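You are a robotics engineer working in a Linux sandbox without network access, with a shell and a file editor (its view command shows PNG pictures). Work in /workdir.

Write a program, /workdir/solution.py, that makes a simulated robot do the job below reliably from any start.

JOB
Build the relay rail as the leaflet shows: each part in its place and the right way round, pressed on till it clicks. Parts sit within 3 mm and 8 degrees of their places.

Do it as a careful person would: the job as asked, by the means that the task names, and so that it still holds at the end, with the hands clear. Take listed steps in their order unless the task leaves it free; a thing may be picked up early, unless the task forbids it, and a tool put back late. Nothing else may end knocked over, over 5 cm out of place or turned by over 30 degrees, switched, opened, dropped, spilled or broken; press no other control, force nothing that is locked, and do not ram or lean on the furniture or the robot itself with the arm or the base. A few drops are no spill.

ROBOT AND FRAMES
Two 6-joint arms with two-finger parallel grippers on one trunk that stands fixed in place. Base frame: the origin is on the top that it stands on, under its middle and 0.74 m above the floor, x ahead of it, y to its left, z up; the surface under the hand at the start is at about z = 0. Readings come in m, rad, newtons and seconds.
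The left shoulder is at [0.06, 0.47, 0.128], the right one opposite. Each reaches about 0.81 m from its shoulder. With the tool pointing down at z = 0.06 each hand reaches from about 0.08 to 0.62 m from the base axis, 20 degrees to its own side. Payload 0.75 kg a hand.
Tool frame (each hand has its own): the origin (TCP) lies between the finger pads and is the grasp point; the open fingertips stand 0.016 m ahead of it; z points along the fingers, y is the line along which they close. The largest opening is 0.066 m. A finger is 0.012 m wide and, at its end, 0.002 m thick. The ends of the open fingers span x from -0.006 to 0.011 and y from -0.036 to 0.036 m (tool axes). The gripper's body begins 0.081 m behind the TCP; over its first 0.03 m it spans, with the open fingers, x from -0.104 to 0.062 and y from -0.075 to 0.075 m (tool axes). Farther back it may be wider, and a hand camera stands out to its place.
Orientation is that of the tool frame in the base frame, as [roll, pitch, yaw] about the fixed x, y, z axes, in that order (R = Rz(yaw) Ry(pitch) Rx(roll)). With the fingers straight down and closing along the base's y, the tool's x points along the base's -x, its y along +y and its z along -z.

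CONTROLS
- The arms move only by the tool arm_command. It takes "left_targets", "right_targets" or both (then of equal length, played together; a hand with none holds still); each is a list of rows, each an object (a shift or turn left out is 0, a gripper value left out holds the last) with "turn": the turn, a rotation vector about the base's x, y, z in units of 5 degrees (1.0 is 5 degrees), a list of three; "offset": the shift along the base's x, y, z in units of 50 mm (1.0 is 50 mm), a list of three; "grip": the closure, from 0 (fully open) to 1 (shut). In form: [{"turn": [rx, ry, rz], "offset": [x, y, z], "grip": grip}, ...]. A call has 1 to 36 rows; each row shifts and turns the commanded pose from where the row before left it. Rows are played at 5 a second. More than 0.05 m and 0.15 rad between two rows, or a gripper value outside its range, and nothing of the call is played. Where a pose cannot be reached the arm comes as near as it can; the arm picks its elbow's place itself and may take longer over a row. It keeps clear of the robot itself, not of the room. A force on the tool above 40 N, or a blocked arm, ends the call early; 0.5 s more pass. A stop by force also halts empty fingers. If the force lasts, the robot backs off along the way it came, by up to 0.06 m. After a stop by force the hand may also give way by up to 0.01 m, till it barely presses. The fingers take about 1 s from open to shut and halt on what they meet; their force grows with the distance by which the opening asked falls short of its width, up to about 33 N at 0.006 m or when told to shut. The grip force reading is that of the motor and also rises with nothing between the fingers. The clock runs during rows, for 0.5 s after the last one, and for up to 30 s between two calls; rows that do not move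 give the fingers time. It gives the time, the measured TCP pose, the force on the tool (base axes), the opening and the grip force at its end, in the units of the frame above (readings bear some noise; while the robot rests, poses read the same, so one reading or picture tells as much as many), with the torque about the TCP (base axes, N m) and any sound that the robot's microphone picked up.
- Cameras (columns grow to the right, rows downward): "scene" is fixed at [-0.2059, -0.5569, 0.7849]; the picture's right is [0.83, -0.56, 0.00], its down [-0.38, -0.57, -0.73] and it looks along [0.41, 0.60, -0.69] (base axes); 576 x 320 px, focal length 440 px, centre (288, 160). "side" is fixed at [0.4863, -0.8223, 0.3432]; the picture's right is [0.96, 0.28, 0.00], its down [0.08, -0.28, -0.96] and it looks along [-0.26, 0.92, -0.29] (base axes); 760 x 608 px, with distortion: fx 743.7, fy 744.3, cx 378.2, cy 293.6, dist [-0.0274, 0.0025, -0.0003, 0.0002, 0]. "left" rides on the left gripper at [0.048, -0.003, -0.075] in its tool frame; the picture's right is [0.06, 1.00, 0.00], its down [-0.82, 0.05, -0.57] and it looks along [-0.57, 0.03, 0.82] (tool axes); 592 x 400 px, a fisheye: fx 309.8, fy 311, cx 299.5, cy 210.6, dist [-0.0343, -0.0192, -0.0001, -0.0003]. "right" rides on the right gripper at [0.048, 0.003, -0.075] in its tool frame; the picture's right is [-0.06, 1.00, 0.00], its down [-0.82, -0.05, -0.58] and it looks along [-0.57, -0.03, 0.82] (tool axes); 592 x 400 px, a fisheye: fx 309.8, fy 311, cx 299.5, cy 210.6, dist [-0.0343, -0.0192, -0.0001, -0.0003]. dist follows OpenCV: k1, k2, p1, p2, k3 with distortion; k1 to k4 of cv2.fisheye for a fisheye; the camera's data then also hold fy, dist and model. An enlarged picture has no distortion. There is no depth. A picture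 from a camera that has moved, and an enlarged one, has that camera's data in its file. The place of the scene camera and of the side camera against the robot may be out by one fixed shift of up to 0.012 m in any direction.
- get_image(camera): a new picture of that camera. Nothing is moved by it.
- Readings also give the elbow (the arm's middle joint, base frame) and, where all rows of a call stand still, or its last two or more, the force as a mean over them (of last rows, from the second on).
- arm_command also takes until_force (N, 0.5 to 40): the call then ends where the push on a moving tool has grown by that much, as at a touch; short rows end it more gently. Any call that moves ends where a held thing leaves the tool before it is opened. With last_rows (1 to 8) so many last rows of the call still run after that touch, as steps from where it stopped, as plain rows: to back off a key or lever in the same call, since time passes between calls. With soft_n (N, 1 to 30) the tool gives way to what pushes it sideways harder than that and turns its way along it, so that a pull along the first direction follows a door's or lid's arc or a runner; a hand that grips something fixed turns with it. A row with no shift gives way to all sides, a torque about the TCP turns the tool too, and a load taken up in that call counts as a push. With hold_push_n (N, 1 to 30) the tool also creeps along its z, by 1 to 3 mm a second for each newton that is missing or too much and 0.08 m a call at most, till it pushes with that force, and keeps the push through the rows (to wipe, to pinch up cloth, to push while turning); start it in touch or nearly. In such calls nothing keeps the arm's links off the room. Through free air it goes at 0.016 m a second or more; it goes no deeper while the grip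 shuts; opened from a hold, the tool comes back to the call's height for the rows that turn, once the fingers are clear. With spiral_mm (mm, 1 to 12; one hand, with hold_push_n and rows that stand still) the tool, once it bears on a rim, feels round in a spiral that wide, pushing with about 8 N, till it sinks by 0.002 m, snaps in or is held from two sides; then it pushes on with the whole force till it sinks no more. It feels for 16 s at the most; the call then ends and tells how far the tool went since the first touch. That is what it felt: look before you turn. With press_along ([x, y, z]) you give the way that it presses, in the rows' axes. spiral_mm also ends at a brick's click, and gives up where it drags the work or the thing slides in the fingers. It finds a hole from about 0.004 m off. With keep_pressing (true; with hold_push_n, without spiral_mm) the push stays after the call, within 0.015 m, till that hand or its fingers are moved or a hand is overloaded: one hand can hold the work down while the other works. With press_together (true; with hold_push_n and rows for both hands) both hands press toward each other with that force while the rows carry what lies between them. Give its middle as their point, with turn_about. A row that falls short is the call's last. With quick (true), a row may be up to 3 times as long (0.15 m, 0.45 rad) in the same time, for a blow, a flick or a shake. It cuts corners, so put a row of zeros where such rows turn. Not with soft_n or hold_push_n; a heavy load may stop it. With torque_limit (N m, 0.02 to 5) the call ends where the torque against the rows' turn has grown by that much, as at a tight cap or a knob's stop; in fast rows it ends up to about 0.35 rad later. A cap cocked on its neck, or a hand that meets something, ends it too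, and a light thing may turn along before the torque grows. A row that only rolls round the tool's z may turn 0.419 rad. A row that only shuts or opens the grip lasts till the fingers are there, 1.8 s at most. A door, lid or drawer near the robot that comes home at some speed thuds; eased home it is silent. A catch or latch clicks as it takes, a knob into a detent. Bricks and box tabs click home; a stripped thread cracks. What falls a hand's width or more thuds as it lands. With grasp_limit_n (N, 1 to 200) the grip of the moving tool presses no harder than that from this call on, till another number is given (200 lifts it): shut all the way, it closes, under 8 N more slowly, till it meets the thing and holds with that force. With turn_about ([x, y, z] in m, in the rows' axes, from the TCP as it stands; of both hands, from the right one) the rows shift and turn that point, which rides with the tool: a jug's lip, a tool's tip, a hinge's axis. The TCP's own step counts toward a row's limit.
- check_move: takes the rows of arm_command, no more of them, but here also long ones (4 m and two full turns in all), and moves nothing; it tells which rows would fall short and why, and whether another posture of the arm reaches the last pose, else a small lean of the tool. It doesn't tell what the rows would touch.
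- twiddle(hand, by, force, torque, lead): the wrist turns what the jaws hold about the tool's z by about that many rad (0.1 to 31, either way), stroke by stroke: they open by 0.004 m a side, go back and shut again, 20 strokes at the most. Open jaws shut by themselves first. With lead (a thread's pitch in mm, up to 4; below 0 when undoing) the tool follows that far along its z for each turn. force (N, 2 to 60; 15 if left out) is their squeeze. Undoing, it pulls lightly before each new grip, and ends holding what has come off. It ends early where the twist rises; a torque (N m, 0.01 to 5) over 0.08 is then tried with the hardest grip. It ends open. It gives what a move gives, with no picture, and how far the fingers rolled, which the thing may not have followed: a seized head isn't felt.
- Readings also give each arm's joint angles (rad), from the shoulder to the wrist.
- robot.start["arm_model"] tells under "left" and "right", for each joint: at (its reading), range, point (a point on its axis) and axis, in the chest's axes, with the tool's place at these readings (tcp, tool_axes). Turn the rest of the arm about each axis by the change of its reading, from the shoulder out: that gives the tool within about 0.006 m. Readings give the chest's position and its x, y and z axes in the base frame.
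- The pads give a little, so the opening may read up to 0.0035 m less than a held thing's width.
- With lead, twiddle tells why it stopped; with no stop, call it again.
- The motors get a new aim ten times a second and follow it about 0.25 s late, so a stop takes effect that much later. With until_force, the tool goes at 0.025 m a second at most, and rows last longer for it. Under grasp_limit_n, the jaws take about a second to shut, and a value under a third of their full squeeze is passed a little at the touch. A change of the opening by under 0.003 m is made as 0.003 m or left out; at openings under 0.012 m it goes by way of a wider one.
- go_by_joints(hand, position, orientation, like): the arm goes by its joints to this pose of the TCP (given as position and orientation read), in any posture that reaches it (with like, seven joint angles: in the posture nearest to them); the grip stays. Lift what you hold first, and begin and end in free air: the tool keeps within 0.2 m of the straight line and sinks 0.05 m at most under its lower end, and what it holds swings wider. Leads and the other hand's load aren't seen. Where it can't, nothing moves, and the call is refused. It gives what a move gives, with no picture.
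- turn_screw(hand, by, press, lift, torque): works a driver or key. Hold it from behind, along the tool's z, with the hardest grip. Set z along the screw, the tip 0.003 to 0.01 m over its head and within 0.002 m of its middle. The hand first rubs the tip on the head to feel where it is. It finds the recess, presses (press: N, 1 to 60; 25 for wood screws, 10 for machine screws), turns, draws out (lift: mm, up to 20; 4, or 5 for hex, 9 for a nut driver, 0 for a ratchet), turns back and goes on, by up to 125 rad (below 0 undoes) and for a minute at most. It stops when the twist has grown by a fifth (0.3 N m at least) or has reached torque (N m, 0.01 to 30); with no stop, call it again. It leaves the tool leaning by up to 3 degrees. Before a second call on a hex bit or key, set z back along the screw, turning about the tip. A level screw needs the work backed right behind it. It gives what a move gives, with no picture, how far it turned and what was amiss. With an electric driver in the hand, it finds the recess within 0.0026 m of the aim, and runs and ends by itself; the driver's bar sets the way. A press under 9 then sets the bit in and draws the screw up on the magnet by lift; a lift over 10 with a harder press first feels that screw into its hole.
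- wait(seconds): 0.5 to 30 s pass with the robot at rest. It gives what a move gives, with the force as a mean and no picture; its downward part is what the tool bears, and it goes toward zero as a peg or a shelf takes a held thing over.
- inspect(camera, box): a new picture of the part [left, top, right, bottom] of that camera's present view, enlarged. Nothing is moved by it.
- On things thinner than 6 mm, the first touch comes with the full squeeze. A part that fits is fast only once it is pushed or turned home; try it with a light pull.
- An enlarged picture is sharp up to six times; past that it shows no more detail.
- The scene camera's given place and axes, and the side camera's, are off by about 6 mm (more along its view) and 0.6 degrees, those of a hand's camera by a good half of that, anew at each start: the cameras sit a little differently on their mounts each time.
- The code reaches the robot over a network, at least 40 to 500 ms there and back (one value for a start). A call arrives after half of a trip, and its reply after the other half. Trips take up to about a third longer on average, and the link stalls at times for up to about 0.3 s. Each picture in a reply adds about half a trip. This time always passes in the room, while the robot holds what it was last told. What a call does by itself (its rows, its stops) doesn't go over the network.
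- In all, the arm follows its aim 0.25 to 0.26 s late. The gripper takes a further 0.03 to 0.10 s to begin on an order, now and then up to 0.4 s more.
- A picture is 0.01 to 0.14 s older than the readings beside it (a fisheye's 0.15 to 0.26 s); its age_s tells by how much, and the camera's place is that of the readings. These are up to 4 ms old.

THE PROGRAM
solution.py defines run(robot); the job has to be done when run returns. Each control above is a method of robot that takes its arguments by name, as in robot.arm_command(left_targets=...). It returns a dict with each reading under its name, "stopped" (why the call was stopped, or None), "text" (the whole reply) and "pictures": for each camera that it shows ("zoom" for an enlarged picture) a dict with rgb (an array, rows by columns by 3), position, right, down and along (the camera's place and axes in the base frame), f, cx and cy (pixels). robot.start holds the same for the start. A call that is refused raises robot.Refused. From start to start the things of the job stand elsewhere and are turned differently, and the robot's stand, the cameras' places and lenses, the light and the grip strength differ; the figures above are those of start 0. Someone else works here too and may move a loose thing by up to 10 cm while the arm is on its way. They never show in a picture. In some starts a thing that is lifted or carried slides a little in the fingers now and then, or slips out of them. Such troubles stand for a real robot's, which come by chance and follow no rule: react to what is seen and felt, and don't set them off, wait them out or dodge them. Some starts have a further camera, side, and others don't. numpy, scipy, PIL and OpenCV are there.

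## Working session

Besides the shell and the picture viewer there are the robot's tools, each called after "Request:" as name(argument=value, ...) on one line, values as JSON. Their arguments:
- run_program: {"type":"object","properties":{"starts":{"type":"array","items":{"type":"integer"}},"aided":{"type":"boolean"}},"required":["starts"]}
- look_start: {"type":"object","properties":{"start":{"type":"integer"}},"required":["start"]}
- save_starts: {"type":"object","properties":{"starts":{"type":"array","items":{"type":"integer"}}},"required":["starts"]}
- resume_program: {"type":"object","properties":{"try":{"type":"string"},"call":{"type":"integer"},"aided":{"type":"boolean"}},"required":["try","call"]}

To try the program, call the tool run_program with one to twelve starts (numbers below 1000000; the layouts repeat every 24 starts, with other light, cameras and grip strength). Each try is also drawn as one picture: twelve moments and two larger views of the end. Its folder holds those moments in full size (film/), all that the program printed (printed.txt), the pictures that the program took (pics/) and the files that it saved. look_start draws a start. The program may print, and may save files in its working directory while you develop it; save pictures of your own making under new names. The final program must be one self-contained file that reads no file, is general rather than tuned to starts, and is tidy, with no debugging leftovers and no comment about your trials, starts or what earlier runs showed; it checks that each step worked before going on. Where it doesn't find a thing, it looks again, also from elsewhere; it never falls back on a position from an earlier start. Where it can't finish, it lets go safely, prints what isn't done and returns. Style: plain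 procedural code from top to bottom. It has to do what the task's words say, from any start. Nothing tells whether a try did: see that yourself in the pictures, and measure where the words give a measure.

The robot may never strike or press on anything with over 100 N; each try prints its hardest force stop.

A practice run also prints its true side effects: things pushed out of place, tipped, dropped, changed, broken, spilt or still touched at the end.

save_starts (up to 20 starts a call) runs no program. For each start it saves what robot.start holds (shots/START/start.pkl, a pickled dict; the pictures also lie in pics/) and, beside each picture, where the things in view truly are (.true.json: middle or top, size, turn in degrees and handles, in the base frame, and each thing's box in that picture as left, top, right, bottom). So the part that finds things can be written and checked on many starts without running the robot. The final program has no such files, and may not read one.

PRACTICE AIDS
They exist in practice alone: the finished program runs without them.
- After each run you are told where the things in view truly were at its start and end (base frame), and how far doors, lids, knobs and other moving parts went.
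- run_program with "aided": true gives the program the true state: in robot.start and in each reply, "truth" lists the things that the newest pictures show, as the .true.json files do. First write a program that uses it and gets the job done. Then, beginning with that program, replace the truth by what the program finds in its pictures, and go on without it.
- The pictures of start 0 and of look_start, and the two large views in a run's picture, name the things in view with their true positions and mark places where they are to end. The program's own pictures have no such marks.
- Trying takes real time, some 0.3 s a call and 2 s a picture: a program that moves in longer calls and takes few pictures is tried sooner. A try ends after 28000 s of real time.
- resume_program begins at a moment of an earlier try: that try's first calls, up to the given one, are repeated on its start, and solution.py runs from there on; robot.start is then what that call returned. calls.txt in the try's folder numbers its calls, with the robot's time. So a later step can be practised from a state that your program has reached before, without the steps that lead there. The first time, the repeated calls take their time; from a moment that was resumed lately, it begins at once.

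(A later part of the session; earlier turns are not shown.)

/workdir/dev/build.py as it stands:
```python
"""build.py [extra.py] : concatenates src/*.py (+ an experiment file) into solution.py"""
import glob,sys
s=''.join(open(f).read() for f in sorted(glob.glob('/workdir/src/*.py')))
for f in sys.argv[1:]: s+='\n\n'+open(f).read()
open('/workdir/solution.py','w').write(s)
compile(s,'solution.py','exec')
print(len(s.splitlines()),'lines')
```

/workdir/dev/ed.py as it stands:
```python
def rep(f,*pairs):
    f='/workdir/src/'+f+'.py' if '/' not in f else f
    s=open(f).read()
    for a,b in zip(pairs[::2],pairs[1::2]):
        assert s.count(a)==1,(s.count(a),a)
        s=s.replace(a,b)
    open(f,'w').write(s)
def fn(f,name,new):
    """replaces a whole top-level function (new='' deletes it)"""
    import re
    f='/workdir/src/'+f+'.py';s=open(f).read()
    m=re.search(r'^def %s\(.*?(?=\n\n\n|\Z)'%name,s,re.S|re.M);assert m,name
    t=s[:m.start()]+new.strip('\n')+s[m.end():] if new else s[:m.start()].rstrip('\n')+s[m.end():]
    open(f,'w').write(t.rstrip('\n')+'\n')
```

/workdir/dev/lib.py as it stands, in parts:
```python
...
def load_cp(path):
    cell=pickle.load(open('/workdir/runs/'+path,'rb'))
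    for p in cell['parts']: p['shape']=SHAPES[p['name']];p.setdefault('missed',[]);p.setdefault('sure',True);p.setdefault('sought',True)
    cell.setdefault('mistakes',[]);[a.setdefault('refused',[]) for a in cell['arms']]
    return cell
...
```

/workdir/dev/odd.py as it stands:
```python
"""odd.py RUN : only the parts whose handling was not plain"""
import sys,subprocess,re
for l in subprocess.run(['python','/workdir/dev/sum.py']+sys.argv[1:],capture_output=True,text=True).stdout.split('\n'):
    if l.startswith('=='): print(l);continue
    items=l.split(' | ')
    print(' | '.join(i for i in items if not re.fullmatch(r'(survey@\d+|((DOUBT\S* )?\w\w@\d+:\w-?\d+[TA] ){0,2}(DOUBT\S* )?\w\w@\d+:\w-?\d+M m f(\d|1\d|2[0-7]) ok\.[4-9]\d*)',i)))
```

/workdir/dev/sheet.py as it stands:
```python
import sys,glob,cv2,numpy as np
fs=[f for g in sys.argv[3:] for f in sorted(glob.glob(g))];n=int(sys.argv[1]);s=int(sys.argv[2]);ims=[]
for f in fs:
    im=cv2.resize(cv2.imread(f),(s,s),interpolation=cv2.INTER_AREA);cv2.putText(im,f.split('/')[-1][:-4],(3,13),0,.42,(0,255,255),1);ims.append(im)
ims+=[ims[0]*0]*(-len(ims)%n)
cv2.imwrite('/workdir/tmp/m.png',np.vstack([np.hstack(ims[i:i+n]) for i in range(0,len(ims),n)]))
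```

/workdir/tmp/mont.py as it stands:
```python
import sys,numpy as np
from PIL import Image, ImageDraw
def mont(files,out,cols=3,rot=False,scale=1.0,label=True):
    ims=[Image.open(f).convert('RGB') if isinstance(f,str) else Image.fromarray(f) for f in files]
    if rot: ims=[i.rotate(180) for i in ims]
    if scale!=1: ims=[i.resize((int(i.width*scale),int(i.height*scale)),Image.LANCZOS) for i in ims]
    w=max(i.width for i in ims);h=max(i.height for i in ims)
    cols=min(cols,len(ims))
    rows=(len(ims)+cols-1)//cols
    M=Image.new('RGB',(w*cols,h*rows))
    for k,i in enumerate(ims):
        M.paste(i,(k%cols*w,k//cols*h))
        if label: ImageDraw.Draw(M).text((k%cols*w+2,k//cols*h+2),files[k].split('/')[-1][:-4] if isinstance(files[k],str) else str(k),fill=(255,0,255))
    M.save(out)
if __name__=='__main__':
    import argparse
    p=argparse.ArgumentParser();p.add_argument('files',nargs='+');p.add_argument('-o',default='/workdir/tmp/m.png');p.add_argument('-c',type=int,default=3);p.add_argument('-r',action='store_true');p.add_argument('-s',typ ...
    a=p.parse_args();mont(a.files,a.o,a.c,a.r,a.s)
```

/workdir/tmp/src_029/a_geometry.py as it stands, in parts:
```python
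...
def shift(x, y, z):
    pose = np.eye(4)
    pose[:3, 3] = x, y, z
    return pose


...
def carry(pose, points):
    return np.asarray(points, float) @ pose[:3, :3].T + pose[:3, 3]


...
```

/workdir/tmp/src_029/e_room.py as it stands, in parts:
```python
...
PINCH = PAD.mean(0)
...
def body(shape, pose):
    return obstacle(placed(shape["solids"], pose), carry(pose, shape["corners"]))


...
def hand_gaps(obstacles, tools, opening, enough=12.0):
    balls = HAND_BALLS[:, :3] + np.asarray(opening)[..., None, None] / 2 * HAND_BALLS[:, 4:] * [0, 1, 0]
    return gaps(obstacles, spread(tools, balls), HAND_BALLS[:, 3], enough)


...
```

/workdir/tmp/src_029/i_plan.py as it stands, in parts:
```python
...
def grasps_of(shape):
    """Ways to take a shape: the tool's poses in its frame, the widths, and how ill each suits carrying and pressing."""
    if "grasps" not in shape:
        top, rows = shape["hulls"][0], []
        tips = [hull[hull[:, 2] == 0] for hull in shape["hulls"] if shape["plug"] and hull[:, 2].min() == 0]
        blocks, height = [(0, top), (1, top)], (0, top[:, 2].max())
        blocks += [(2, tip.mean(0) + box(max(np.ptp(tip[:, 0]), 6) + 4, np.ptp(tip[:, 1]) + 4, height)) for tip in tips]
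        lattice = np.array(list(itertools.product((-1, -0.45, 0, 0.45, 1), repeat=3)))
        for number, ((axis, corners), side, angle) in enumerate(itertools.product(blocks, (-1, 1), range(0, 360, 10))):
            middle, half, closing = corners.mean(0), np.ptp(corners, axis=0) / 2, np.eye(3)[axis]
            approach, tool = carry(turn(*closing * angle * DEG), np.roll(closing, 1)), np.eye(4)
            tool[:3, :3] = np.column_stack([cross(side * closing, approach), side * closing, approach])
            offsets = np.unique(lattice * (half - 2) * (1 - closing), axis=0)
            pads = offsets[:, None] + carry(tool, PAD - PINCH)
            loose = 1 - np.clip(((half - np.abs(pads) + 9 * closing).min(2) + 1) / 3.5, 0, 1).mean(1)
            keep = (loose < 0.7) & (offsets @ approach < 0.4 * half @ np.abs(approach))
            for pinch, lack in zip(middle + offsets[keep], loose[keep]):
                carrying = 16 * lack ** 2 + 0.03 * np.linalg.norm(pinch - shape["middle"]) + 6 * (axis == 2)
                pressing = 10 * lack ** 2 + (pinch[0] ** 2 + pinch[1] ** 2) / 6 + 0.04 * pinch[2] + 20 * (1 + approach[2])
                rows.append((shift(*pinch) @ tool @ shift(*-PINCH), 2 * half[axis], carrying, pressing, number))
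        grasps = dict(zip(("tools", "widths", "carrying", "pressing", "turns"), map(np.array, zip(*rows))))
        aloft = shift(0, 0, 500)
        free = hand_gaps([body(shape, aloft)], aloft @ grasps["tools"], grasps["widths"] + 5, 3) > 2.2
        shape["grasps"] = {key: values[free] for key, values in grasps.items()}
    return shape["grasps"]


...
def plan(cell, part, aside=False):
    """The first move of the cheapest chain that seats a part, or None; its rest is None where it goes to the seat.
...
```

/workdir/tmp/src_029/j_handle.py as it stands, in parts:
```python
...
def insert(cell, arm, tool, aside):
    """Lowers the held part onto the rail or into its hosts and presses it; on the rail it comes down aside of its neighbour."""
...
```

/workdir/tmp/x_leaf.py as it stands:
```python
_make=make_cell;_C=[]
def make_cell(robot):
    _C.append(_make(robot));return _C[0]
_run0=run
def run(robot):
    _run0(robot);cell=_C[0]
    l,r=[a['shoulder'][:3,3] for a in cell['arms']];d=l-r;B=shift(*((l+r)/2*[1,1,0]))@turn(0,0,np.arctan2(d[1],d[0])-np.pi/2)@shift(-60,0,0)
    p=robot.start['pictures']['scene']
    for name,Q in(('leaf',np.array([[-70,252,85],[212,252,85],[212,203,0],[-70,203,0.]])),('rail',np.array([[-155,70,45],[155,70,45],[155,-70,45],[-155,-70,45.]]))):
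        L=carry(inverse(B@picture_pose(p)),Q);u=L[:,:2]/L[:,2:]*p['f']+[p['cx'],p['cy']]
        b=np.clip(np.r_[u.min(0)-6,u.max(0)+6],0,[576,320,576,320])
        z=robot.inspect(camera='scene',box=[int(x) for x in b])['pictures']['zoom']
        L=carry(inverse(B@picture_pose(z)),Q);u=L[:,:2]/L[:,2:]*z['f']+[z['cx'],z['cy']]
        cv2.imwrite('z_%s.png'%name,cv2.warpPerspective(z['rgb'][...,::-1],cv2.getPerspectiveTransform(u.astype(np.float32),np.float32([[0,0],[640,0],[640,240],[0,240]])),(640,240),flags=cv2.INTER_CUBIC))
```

Request:
run_program(starts=[141,139,122,123,126,127,129])

```text
start 141: the program ran to its end; ended at 2068 s after 1100 calls; force stops 0; side effects: none; picture: runs/029_start141/film.png
truly, at the start (base frame, m): end stop middle [0.164, 0.384, 0.021], turned -80.0 degrees; earth terminal middle [0.095, 0.146, 0.008], turned 149.0 degrees; neutral terminal middle [0.325, 0.349, 0.008], turned 177.0 degrees; line terminal middle [0.071, 0.318, 0.008], turned -111.0 degrees; line terminal middle [0.185, 0.279, 0.008], turned 136.0 degrees; fuse terminal middle [0.279, 0.278, 0.009], turned -96.0 degrees; rail power supply middle [0.105, -0.013, 0.018], turned -27.0 degrees; rail socket middle [0.308, -0.211, 0.016], turned -38.0 degrees; rail socket middle [0.225, -0.132, 0.016], turned 167.0 degrees; rail socket middle [0.131, -0.143, 0.01], turned 3.0 degrees; end stop middle [0.259, 0.428, 0.021], turned -119.0 degrees; terminal bridge middle [0.458, 0.45, 0.005], turned 170.0 degrees; fuse carrier middle [0.359, 0.439, 0.008], turned 45.0 degrees; lamp module middle [0.168, 0.073, 0.005], turned 164.0 degrees; lamp module middle [0.44, -0.123, 0.005], turned 163.0 degrees; lamp module middle [0.302, -0.106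, 0.005], turned -61.0 degrees
truly, at the end (base frame, m): end stop middle [0.275, -0.024, 0.032], turned 91.0 degrees; earth terminal middle [0.275, 0.211, 0.039], turned -90.0 degrees; neutral terminal middle [0.275, 0.194, 0.039], turned -90.0 degrees; line terminal middle [0.275, 0.162, 0.039], turned 90.0 degrees; line terminal middle [0.275, 0.178, 0.039], turned -90.0 degrees; fuse terminal middle [0.275, 0.144, 0.034], turned -90.0 degrees; rail power supply middle [0.275, 0.109, 0.041], turned -90.0 degrees; rail socket middle [0.275, 0.064, 0.027], turned -90.0 degrees; rail socket middle [0.275, 0.023, 0.027], turned -90.0 degrees; rail socket middle [0.275, -0.009, 0.027], turned -90.0 degrees; end stop middle [0.275, 0.224, 0.032], turned -91.0 degrees; terminal bridge middle [0.275, 0.17, 0.069], turned 90.0 degrees; fuse carrier middle [0.275, 0.144, 0.064], turned 90.0 degrees; lamp module middle [0.255, 0.064, 0.049], turned 90.0 degrees; lamp module middle [0.256, 0.023, 0.049], turned 90.0 degrees; lamp module middle [0.255, -0.008, 0.049], turned 90.0 degrees
All parts are mounted.
real 2485 cpu 146 MB 424

start 139: the program ran to its end; ended at 2617 s after 1214 calls; force stops 0; side effects: none; picture: runs/029_start139/film.png
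truly, at the start (base frame, m): end stop middle [0.271, 0.45, 0.021], turned -93.0 degrees; earth terminal middle [0.446, 0.437, 0.008], turned 173.0 degrees; neutral terminal middle [0.437, 0.541, 0.008], turned 174.0 degrees; line terminal middle [0.135, 0.266, 0.008], turned 66.0 degrees; line terminal middle [0.34, 0.329, 0.008], turned -11.0 degrees; fuse terminal middle [0.269, 0.555, 0.009], turned 82.0 degrees; rail power supply middle [0.179, 0.075, 0.018], turned -172.0 degrees; rail socket middle [0.397, -0.235, 0.016], turned 44.0 degrees; rail socket middle [0.232, -0.148, 0.016], turned -6.0 degrees; rail socket middle [0.107, -0.026, 0.01], turned -56.0 degrees; end stop middle [0.277, 0.483, 0.021], turned -87.0 degrees; terminal bridge middle [0.148, 0.362, 0.005], turned -52.0 degrees; fuse carrier middle [0.347, 0.533, 0.008], turned 101.0 degrees; lamp module middle [0.277, -0.016, 0.014], turned -162.0 degrees; lamp module middle [0.347, 0.132, 0.009], turned -146.0 degrees; lamp module middle [0.431, 0.352, 0.005], turned 72.0 degrees
truly, at the end (base frame, m): end stop middle [0.275, 0.224, 0.032], turned 91.0 degrees; earth terminal middle [0.275, 0.211, 0.039], turned -90.0 degrees; neutral terminal middle [0.275, 0.194, 0.039], turned -90.0 degrees; line terminal middle [0.275, 0.178, 0.039], turned -90.0 degrees; line terminal middle [0.275, 0.162, 0.039], turned -90.0 degrees; fuse terminal middle [0.275, 0.144, 0.034], turned -90.0 degrees; rail power supply middle [0.275, 0.109, 0.041], turned -90.0 degrees; rail socket middle [0.275, 0.064, 0.027], turned -90.0 degrees; rail socket middle [0.275, 0.023, 0.027], turned -90.0 degrees; rail socket middle [0.275, -0.009, 0.027], turned -90.0 degrees; end stop middle [0.275, -0.024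, 0.032], turned -90.0 degrees; terminal bridge middle [0.275, 0.17, 0.069], turned 89.0 degrees; fuse carrier middle [0.275, 0.144, 0.065], turned 90.0 degrees; lamp module middle [0.256, 0.064, 0.049], turned 90.0 degrees; lamp module middle [0.255, 0.023, 0.049], turned 89.0 degrees; lamp module middle [0.255, -0.008, 0.049], turned 89.0 degrees
All parts are mounted.
real 2855 cpu 218 MB 432

start 122: the program ran to its end; ended at 2299 s after 1324 calls; force stops 0; side effects: none; picture: runs/029_start122/film.png
truly, at the start (base frame, m): end stop middle [0.081, 0.217, 0.021], turned -89.0 degrees; earth terminal middle [0.219, 0.282, 0.008], turned -113.0 degrees; neutral terminal middle [0.104, 0.1, 0.008], turned -17.0 degrees; line terminal middle [0.431, 0.338, 0.008], turned -95.0 degrees; line terminal middle [0.308, 0.346, 0.008], turned -91.0 degrees; fuse terminal middle [0.108, 0.307, 0.009], turned -33.0 degrees; rail power supply middle [0.155, -0.162, 0.018], turned 70.0 degrees; rail socket middle [0.347, -0.307, 0.016], turned 69.0 degrees; rail socket middle [0.212, -0.331, 0.016], turned 95.0 degrees; rail socket middle [0.379, -0.207, 0.01], turned -89.0 degrees; end stop middle [0.277, 0.433, 0.021], turned -82.0 degrees; terminal bridge middle [0.302, -0.058, 0.005], turned 74.0 degrees; fuse carrier middle [0.183, 0.085, 0.016], turned 59.0 degrees; lamp module middle [0.257, -0.002, 0.013], turned 24.0 degrees; lamp module middle [0.31, -0.119, 0.005], turned 145.0 degrees; lamp module middle [0.375, 0.331, 0.005], turned -2.0 degrees
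truly, at the end (base frame, m): end stop middle [0.225, 0.174, 0.032], turned 90.0 degrees; earth terminal middle [0.225, 0.161, 0.039], turned 90.0 degrees; neutral terminal middle [0.225, 0.144, 0.039], turned 90.0 degrees; line terminal middle [0.225, 0.128, 0.039], turned -90.0 degrees; line terminal middle [0.225, 0.112, 0.039], turned 90.0 degrees; fuse terminal middle [0.225, 0.094, 0.034], turned -90.0 degrees; rail power supply middle [0.225, 0.059, 0.041], turned -90.0 degrees; rail socket middle [0.225, 0.014, 0.027], turned -90.0 degrees; rail socket middle [0.225, -0.027, 0.027], turned -90.0 degrees; rail socket middle [0.225, -0.059, 0.027], turned -90.0 degrees; end stop middle [0.225, -0.074, 0.032], turned 90.0 degrees; terminal bridge middle [0.225, 0.12, 0.069], turned -89.0 degrees; fuse carrier middle [0.225, 0.094, 0.064], turned -90.0 degrees; lamp module middle [0.206, 0.014, 0.049], turned -90.0 degrees; lamp module middle [0.206, -0.027, 0.049], turned -90.0 degrees; lamp module middle [0.205, -0.059, 0.049], turned 90.0 degrees
All parts are mounted.
real 2759 cpu 249 MB 432

start 123: the program ran to its end; ended at 2386 s after 1320 calls; force stops 0; side effects: none; picture: runs/029_start123/film.png
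truly, at the start (base frame, m): end stop middle [0.326, 0.256, 0.021], turned -78.0 degrees; earth terminal middle [0.166, 0.334, 0.008], turned 106.0 degrees; neutral terminal middle [0.418, 0.262, 0.008], turned -129.0 degrees; line terminal middle [0.047, 0.206, 0.008], turned 160.0 degrees; line terminal middle [0.28, 0.425, 0.008], turned 119.0 degrees; fuse terminal middle [0.143, 0.166, 0.009], turned 158.0 degrees; rail power supply middle [0.117, 0.056, 0.018], turned 144.0 degrees; rail socket middle [0.481, -0.324, 0.016], turned 6.0 degrees; rail socket middle [0.22, -0.215, 0.016], turned -112.0 degrees; rail socket middle [0.252, -0.336, 0.01], turned 61.0 degrees; end stop middle [0.335, 0.327, 0.021], turned -104.0 degrees; terminal bridge middle [0.268, 0.331, 0.005], turned -117.0 degrees; fuse carrier middle [0.367, 0.47, 0.008], turned -101.0 degrees; lamp module middle [0.369, -0.226, 0.005], turned -147.0 degrees; lamp module middle [0.271, -0.091, 0.014], turned -4.0 degrees; lamp module middle [0.334, 0.199, 0.005], turned 125.0 degrees
truly, at the end (base frame, m): end stop middle [0.275, 0.124, 0.032], turned 90.0 degrees; earth terminal middle [0.275, 0.111, 0.039], turned -90.0 degrees; neutral terminal middle [0.275, 0.095, 0.039], turned -90.0 degrees; line terminal middle [0.275, 0.062, 0.039], turned -90.0 degrees; line terminal middle [0.275, 0.078, 0.039], turned -90.0 degrees; fuse terminal middle [0.275, 0.044, 0.034], turned -90.0 degrees; rail power supply middle [0.275, 0.009, 0.041], turned -90.0 degrees; rail socket middle [0.275, -0.036, 0.027], turned -90.0 degrees; rail socket middle [0.275, -0.077, 0.027], turned -90.0 degrees; rail socket middle [0.275, -0.109, 0.027], turned -90.0 degrees; end stop middle [0.275, -0.124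, 0.032], turned -90.0 degrees; terminal bridge middle [0.275, 0.07, 0.069], turned 90.0 degrees; fuse carrier middle [0.275, 0.044, 0.065], turned 90.0 degrees; lamp module middle [0.256, -0.036, 0.05], turned 90.0 degrees; lamp module middle [0.256, -0.077, 0.05], turned 91.0 degrees; lamp module middle [0.256, -0.108, 0.049], turned 89.0 degrees
All parts are mounted.
real 2675 cpu 192 MB 433

start 126: the program ran to its end; ended at 2351 s after 1325 calls; force stops 0; side effects: none; picture: runs/029_start126/film.png
truly, at the start (base frame, m): end stop middle [0.187, 0.224, 0.021], turned -124.0 degrees; earth terminal middle [0.32, 0.458, 0.008], turned -122.0 degrees; neutral terminal middle [0.295, 0.188, 0.008], turned -113.0 degrees; line terminal middle [0.119, -0.028, 0.008], turned 120.0 degrees; line terminal middle [0.211, 0.397, 0.008], turned 115.0 degrees; fuse terminal middle [0.466, 0.277, 0.009], turned -19.0 degrees; rail power supply middle [0.092, -0.223, 0.018], turned -177.0 degrees; rail socket middle [0.332, -0.211, 0.016], turned -98.0 degrees; rail socket middle [0.312, -0.299, 0.016], turned -162.0 degrees; rail socket middle [0.535, -0.354, 0.01], turned -62.0 degrees; end stop middle [0.386, 0.33, 0.021], turned -108.0 degrees; terminal bridge middle [0.277, 0.296, 0.005], turned -132.0 degrees; fuse carrier middle [0.336, 0.279, 0.008], turned 177.0 degrees; lamp module middle [0.221, -0.117, 0.013], turned 0.0 degrees; lamp module middle [0.234, 0.06, 0.013], turned -148.0 degrees; lamp module middle [0.102, 0.295, 0.005], turned 127.0 degrees
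truly, at the end (base frame, m): end stop middle [0.275, -0.124, 0.032], turned -91.0 degrees; earth terminal middle [0.275, 0.111, 0.039], turned 90.0 degrees; neutral terminal middle [0.275, 0.095, 0.039], turned -90.0 degrees; line terminal middle [0.275, 0.078, 0.039], turned -90.0 degrees; line terminal middle [0.275, 0.062, 0.039], turned -90.0 degrees; fuse terminal middle [0.275, 0.044, 0.034], turned -90.0 degrees; rail power supply middle [0.275, 0.009, 0.041], turned -90.0 degrees; rail socket middle [0.275, -0.036, 0.027], turned -90.0 degrees; rail socket middle [0.275, -0.077, 0.027], turned -90.0 degrees; rail socket middle [0.275, -0.109, 0.027], turned -91.0 degrees; end stop middle [0.275, 0.124, 0.032], turned -90.0 degrees; terminal bridge middle [0.275, 0.07, 0.069], turned 90.0 degrees; fuse carrier middle [0.275, 0.044, 0.064], turned 90.0 degrees; lamp module middle [0.256, -0.036, 0.049], turned 90.0 degrees; lamp module middle [0.256, -0.076, 0.049], turned 90.0 degrees; lamp module middle [0.255, -0.109, 0.049], turned 90.0 degrees
All parts are mounted.
real 2786 cpu 224 MB 432

start 127: the program ran to its end; ended at 2507 s after 1339 calls; force stops 0; side effects: none; picture: runs/029_start127/film.png
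truly, at the start (base frame, m): end stop middle [0.192, 0.344, 0.021], turned -59.0 degrees; earth terminal middle [0.102, -0.017, 0.008], turned -173.0 degrees; neutral terminal middle [0.296, 0.24, 0.008], turned 130.0 degrees; line terminal middle [0.21, 0.251, 0.008], turned -108.0 degrees; line terminal middle [0.052, 0.108, 0.008], turned -23.0 degrees; fuse terminal middle [0.396, 0.275, 0.009], turned 72.0 degrees; rail power supply middle [0.254, -0.237, 0.018], turned -82.0 degrees; rail socket middle [0.217, -0.352, 0.016], turned 21.0 degrees; rail socket middle [0.415, -0.332, 0.016], turned -37.0 degrees; rail socket middle [0.078, -0.123, 0.01], turned 78.0 degrees; end stop middle [0.364, 0.356, 0.021], turned -90.0 degrees; terminal bridge middle [0.126, 0.103, 0.005], turned 69.0 degrees; fuse carrier middle [0.31, -0.001, 0.008], turned -85.0 degrees; lamp module middle [0.316, -0.322, 0.005], turned 61.0 degrees; lamp module middle [0.277, 0.349, 0.005], turned 69.0 degrees; lamp module middle [0.121, 0.163, 0.005], turned 42.0 degrees
truly, at the end (base frame, m): end stop middle [0.225, 0.124, 0.032], turned 90.0 degrees; earth terminal middle [0.225, 0.111, 0.039], turned -90.0 degrees; neutral terminal middle [0.225, 0.094, 0.039], turned -90.0 degrees; line terminal middle [0.225, 0.062, 0.039], turned -90.0 degrees; line terminal middle [0.225, 0.078, 0.039], turned -90.0 degrees; fuse terminal middle [0.225, 0.044, 0.034], turned -90.0 degrees; rail power supply middle [0.225, 0.009, 0.041], turned -90.0 degrees; rail socket middle [0.225, -0.036, 0.027], turned -90.0 degrees; rail socket middle [0.225, -0.077, 0.027], turned -90.0 degrees; rail socket middle [0.225, -0.109, 0.027], turned -90.0 degrees; end stop middle [0.225, -0.124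, 0.032], turned -90.0 degrees; terminal bridge middle [0.225, 0.07, 0.069], turned -89.0 degrees; fuse carrier middle [0.225, 0.044, 0.064], turned -90.0 degrees; lamp module middle [0.206, -0.036, 0.049], turned -90.0 degrees; lamp module middle [0.206, -0.076, 0.049], turned 90.0 degrees; lamp module middle [0.206, -0.109, 0.049], turned 90.0 degrees
All parts are mounted.
real 2791 cpu 171 MB 434

start 129: the program ran to its end; ended at 2226 s after 1283 calls; force stops 0; side effects: none; picture: runs/029_start129/film.png
truly, at the start (base frame, m): end stop middle [0.208, 0.239, 0.021], turned -85.0 degrees; earth terminal middle [0.416, 0.251, 0.008], turned 12.0 degrees; neutral terminal middle [0.37, 0.439, 0.008], turned 90.0 degrees; line terminal middle [0.106, 0.038, 0.008], turned -151.0 degrees; line terminal middle [0.197, 0.377, 0.008], turned 8.0 degrees; fuse terminal middle [0.327, 0.206, 0.009], turned 6.0 degrees; rail power supply middle [0.104, -0.298, 0.018], turned -48.0 degrees; rail socket middle [0.385, -0.331, 0.016], turned -94.0 degrees; rail socket middle [0.144, -0.157, 0.016], turned 19.0 degrees; rail socket middle [0.263, -0.226, 0.01], turned 80.0 degrees; end stop middle [0.295, 0.35, 0.021], turned -103.0 degrees; terminal bridge middle [0.547, 0.315, 0.005], turned -94.0 degrees; fuse carrier middle [0.178, 0.188, 0.008], turned 0.0 degrees; lamp module middle [0.447, 0.008, 0.005], turned -114.0 degrees; lamp module middle [0.149, -0.046, 0.005], turned -144.0 degrees; lamp module middle [0.117, 0.174, 0.005], turned 28.0 degrees
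truly, at the end (base frame, m): end stop middle [0.275, -0.124, 0.032], turned 90.0 degrees; earth terminal middle [0.275, 0.111, 0.039], turned 91.0 degrees; neutral terminal middle [0.275, 0.095, 0.039], turned -90.0 degrees; line terminal middle [0.275, 0.062, 0.039], turned -90.0 degrees; line terminal middle [0.275, 0.078, 0.039], turned -90.0 degrees; fuse terminal middle [0.275, 0.044, 0.034], turned -90.0 degrees; rail power supply middle [0.275, 0.009, 0.041], turned -90.0 degrees; rail socket middle [0.275, -0.036, 0.027], turned -90.0 degrees; rail socket middle [0.275, -0.077, 0.027], turned -90.0 degrees; rail socket middle [0.275, -0.109, 0.027], turned -90.0 degrees; end stop middle [0.275, 0.124, 0.032], turned -90.0 degrees; terminal bridge middle [0.275, 0.07, 0.069], turned 90.0 degrees; fuse carrier middle [0.275, 0.044, 0.064], turned 90.0 degrees; lamp module middle [0.255, -0.036, 0.049], turned 90.0 degrees; lamp module middle [0.256, -0.077, 0.05], turned 90.0 degrees; lamp module middle [0.255, -0.109, 0.049], turned 91.0 degrees
All parts are mounted.
real 2596 cpu 163 MB 433
```

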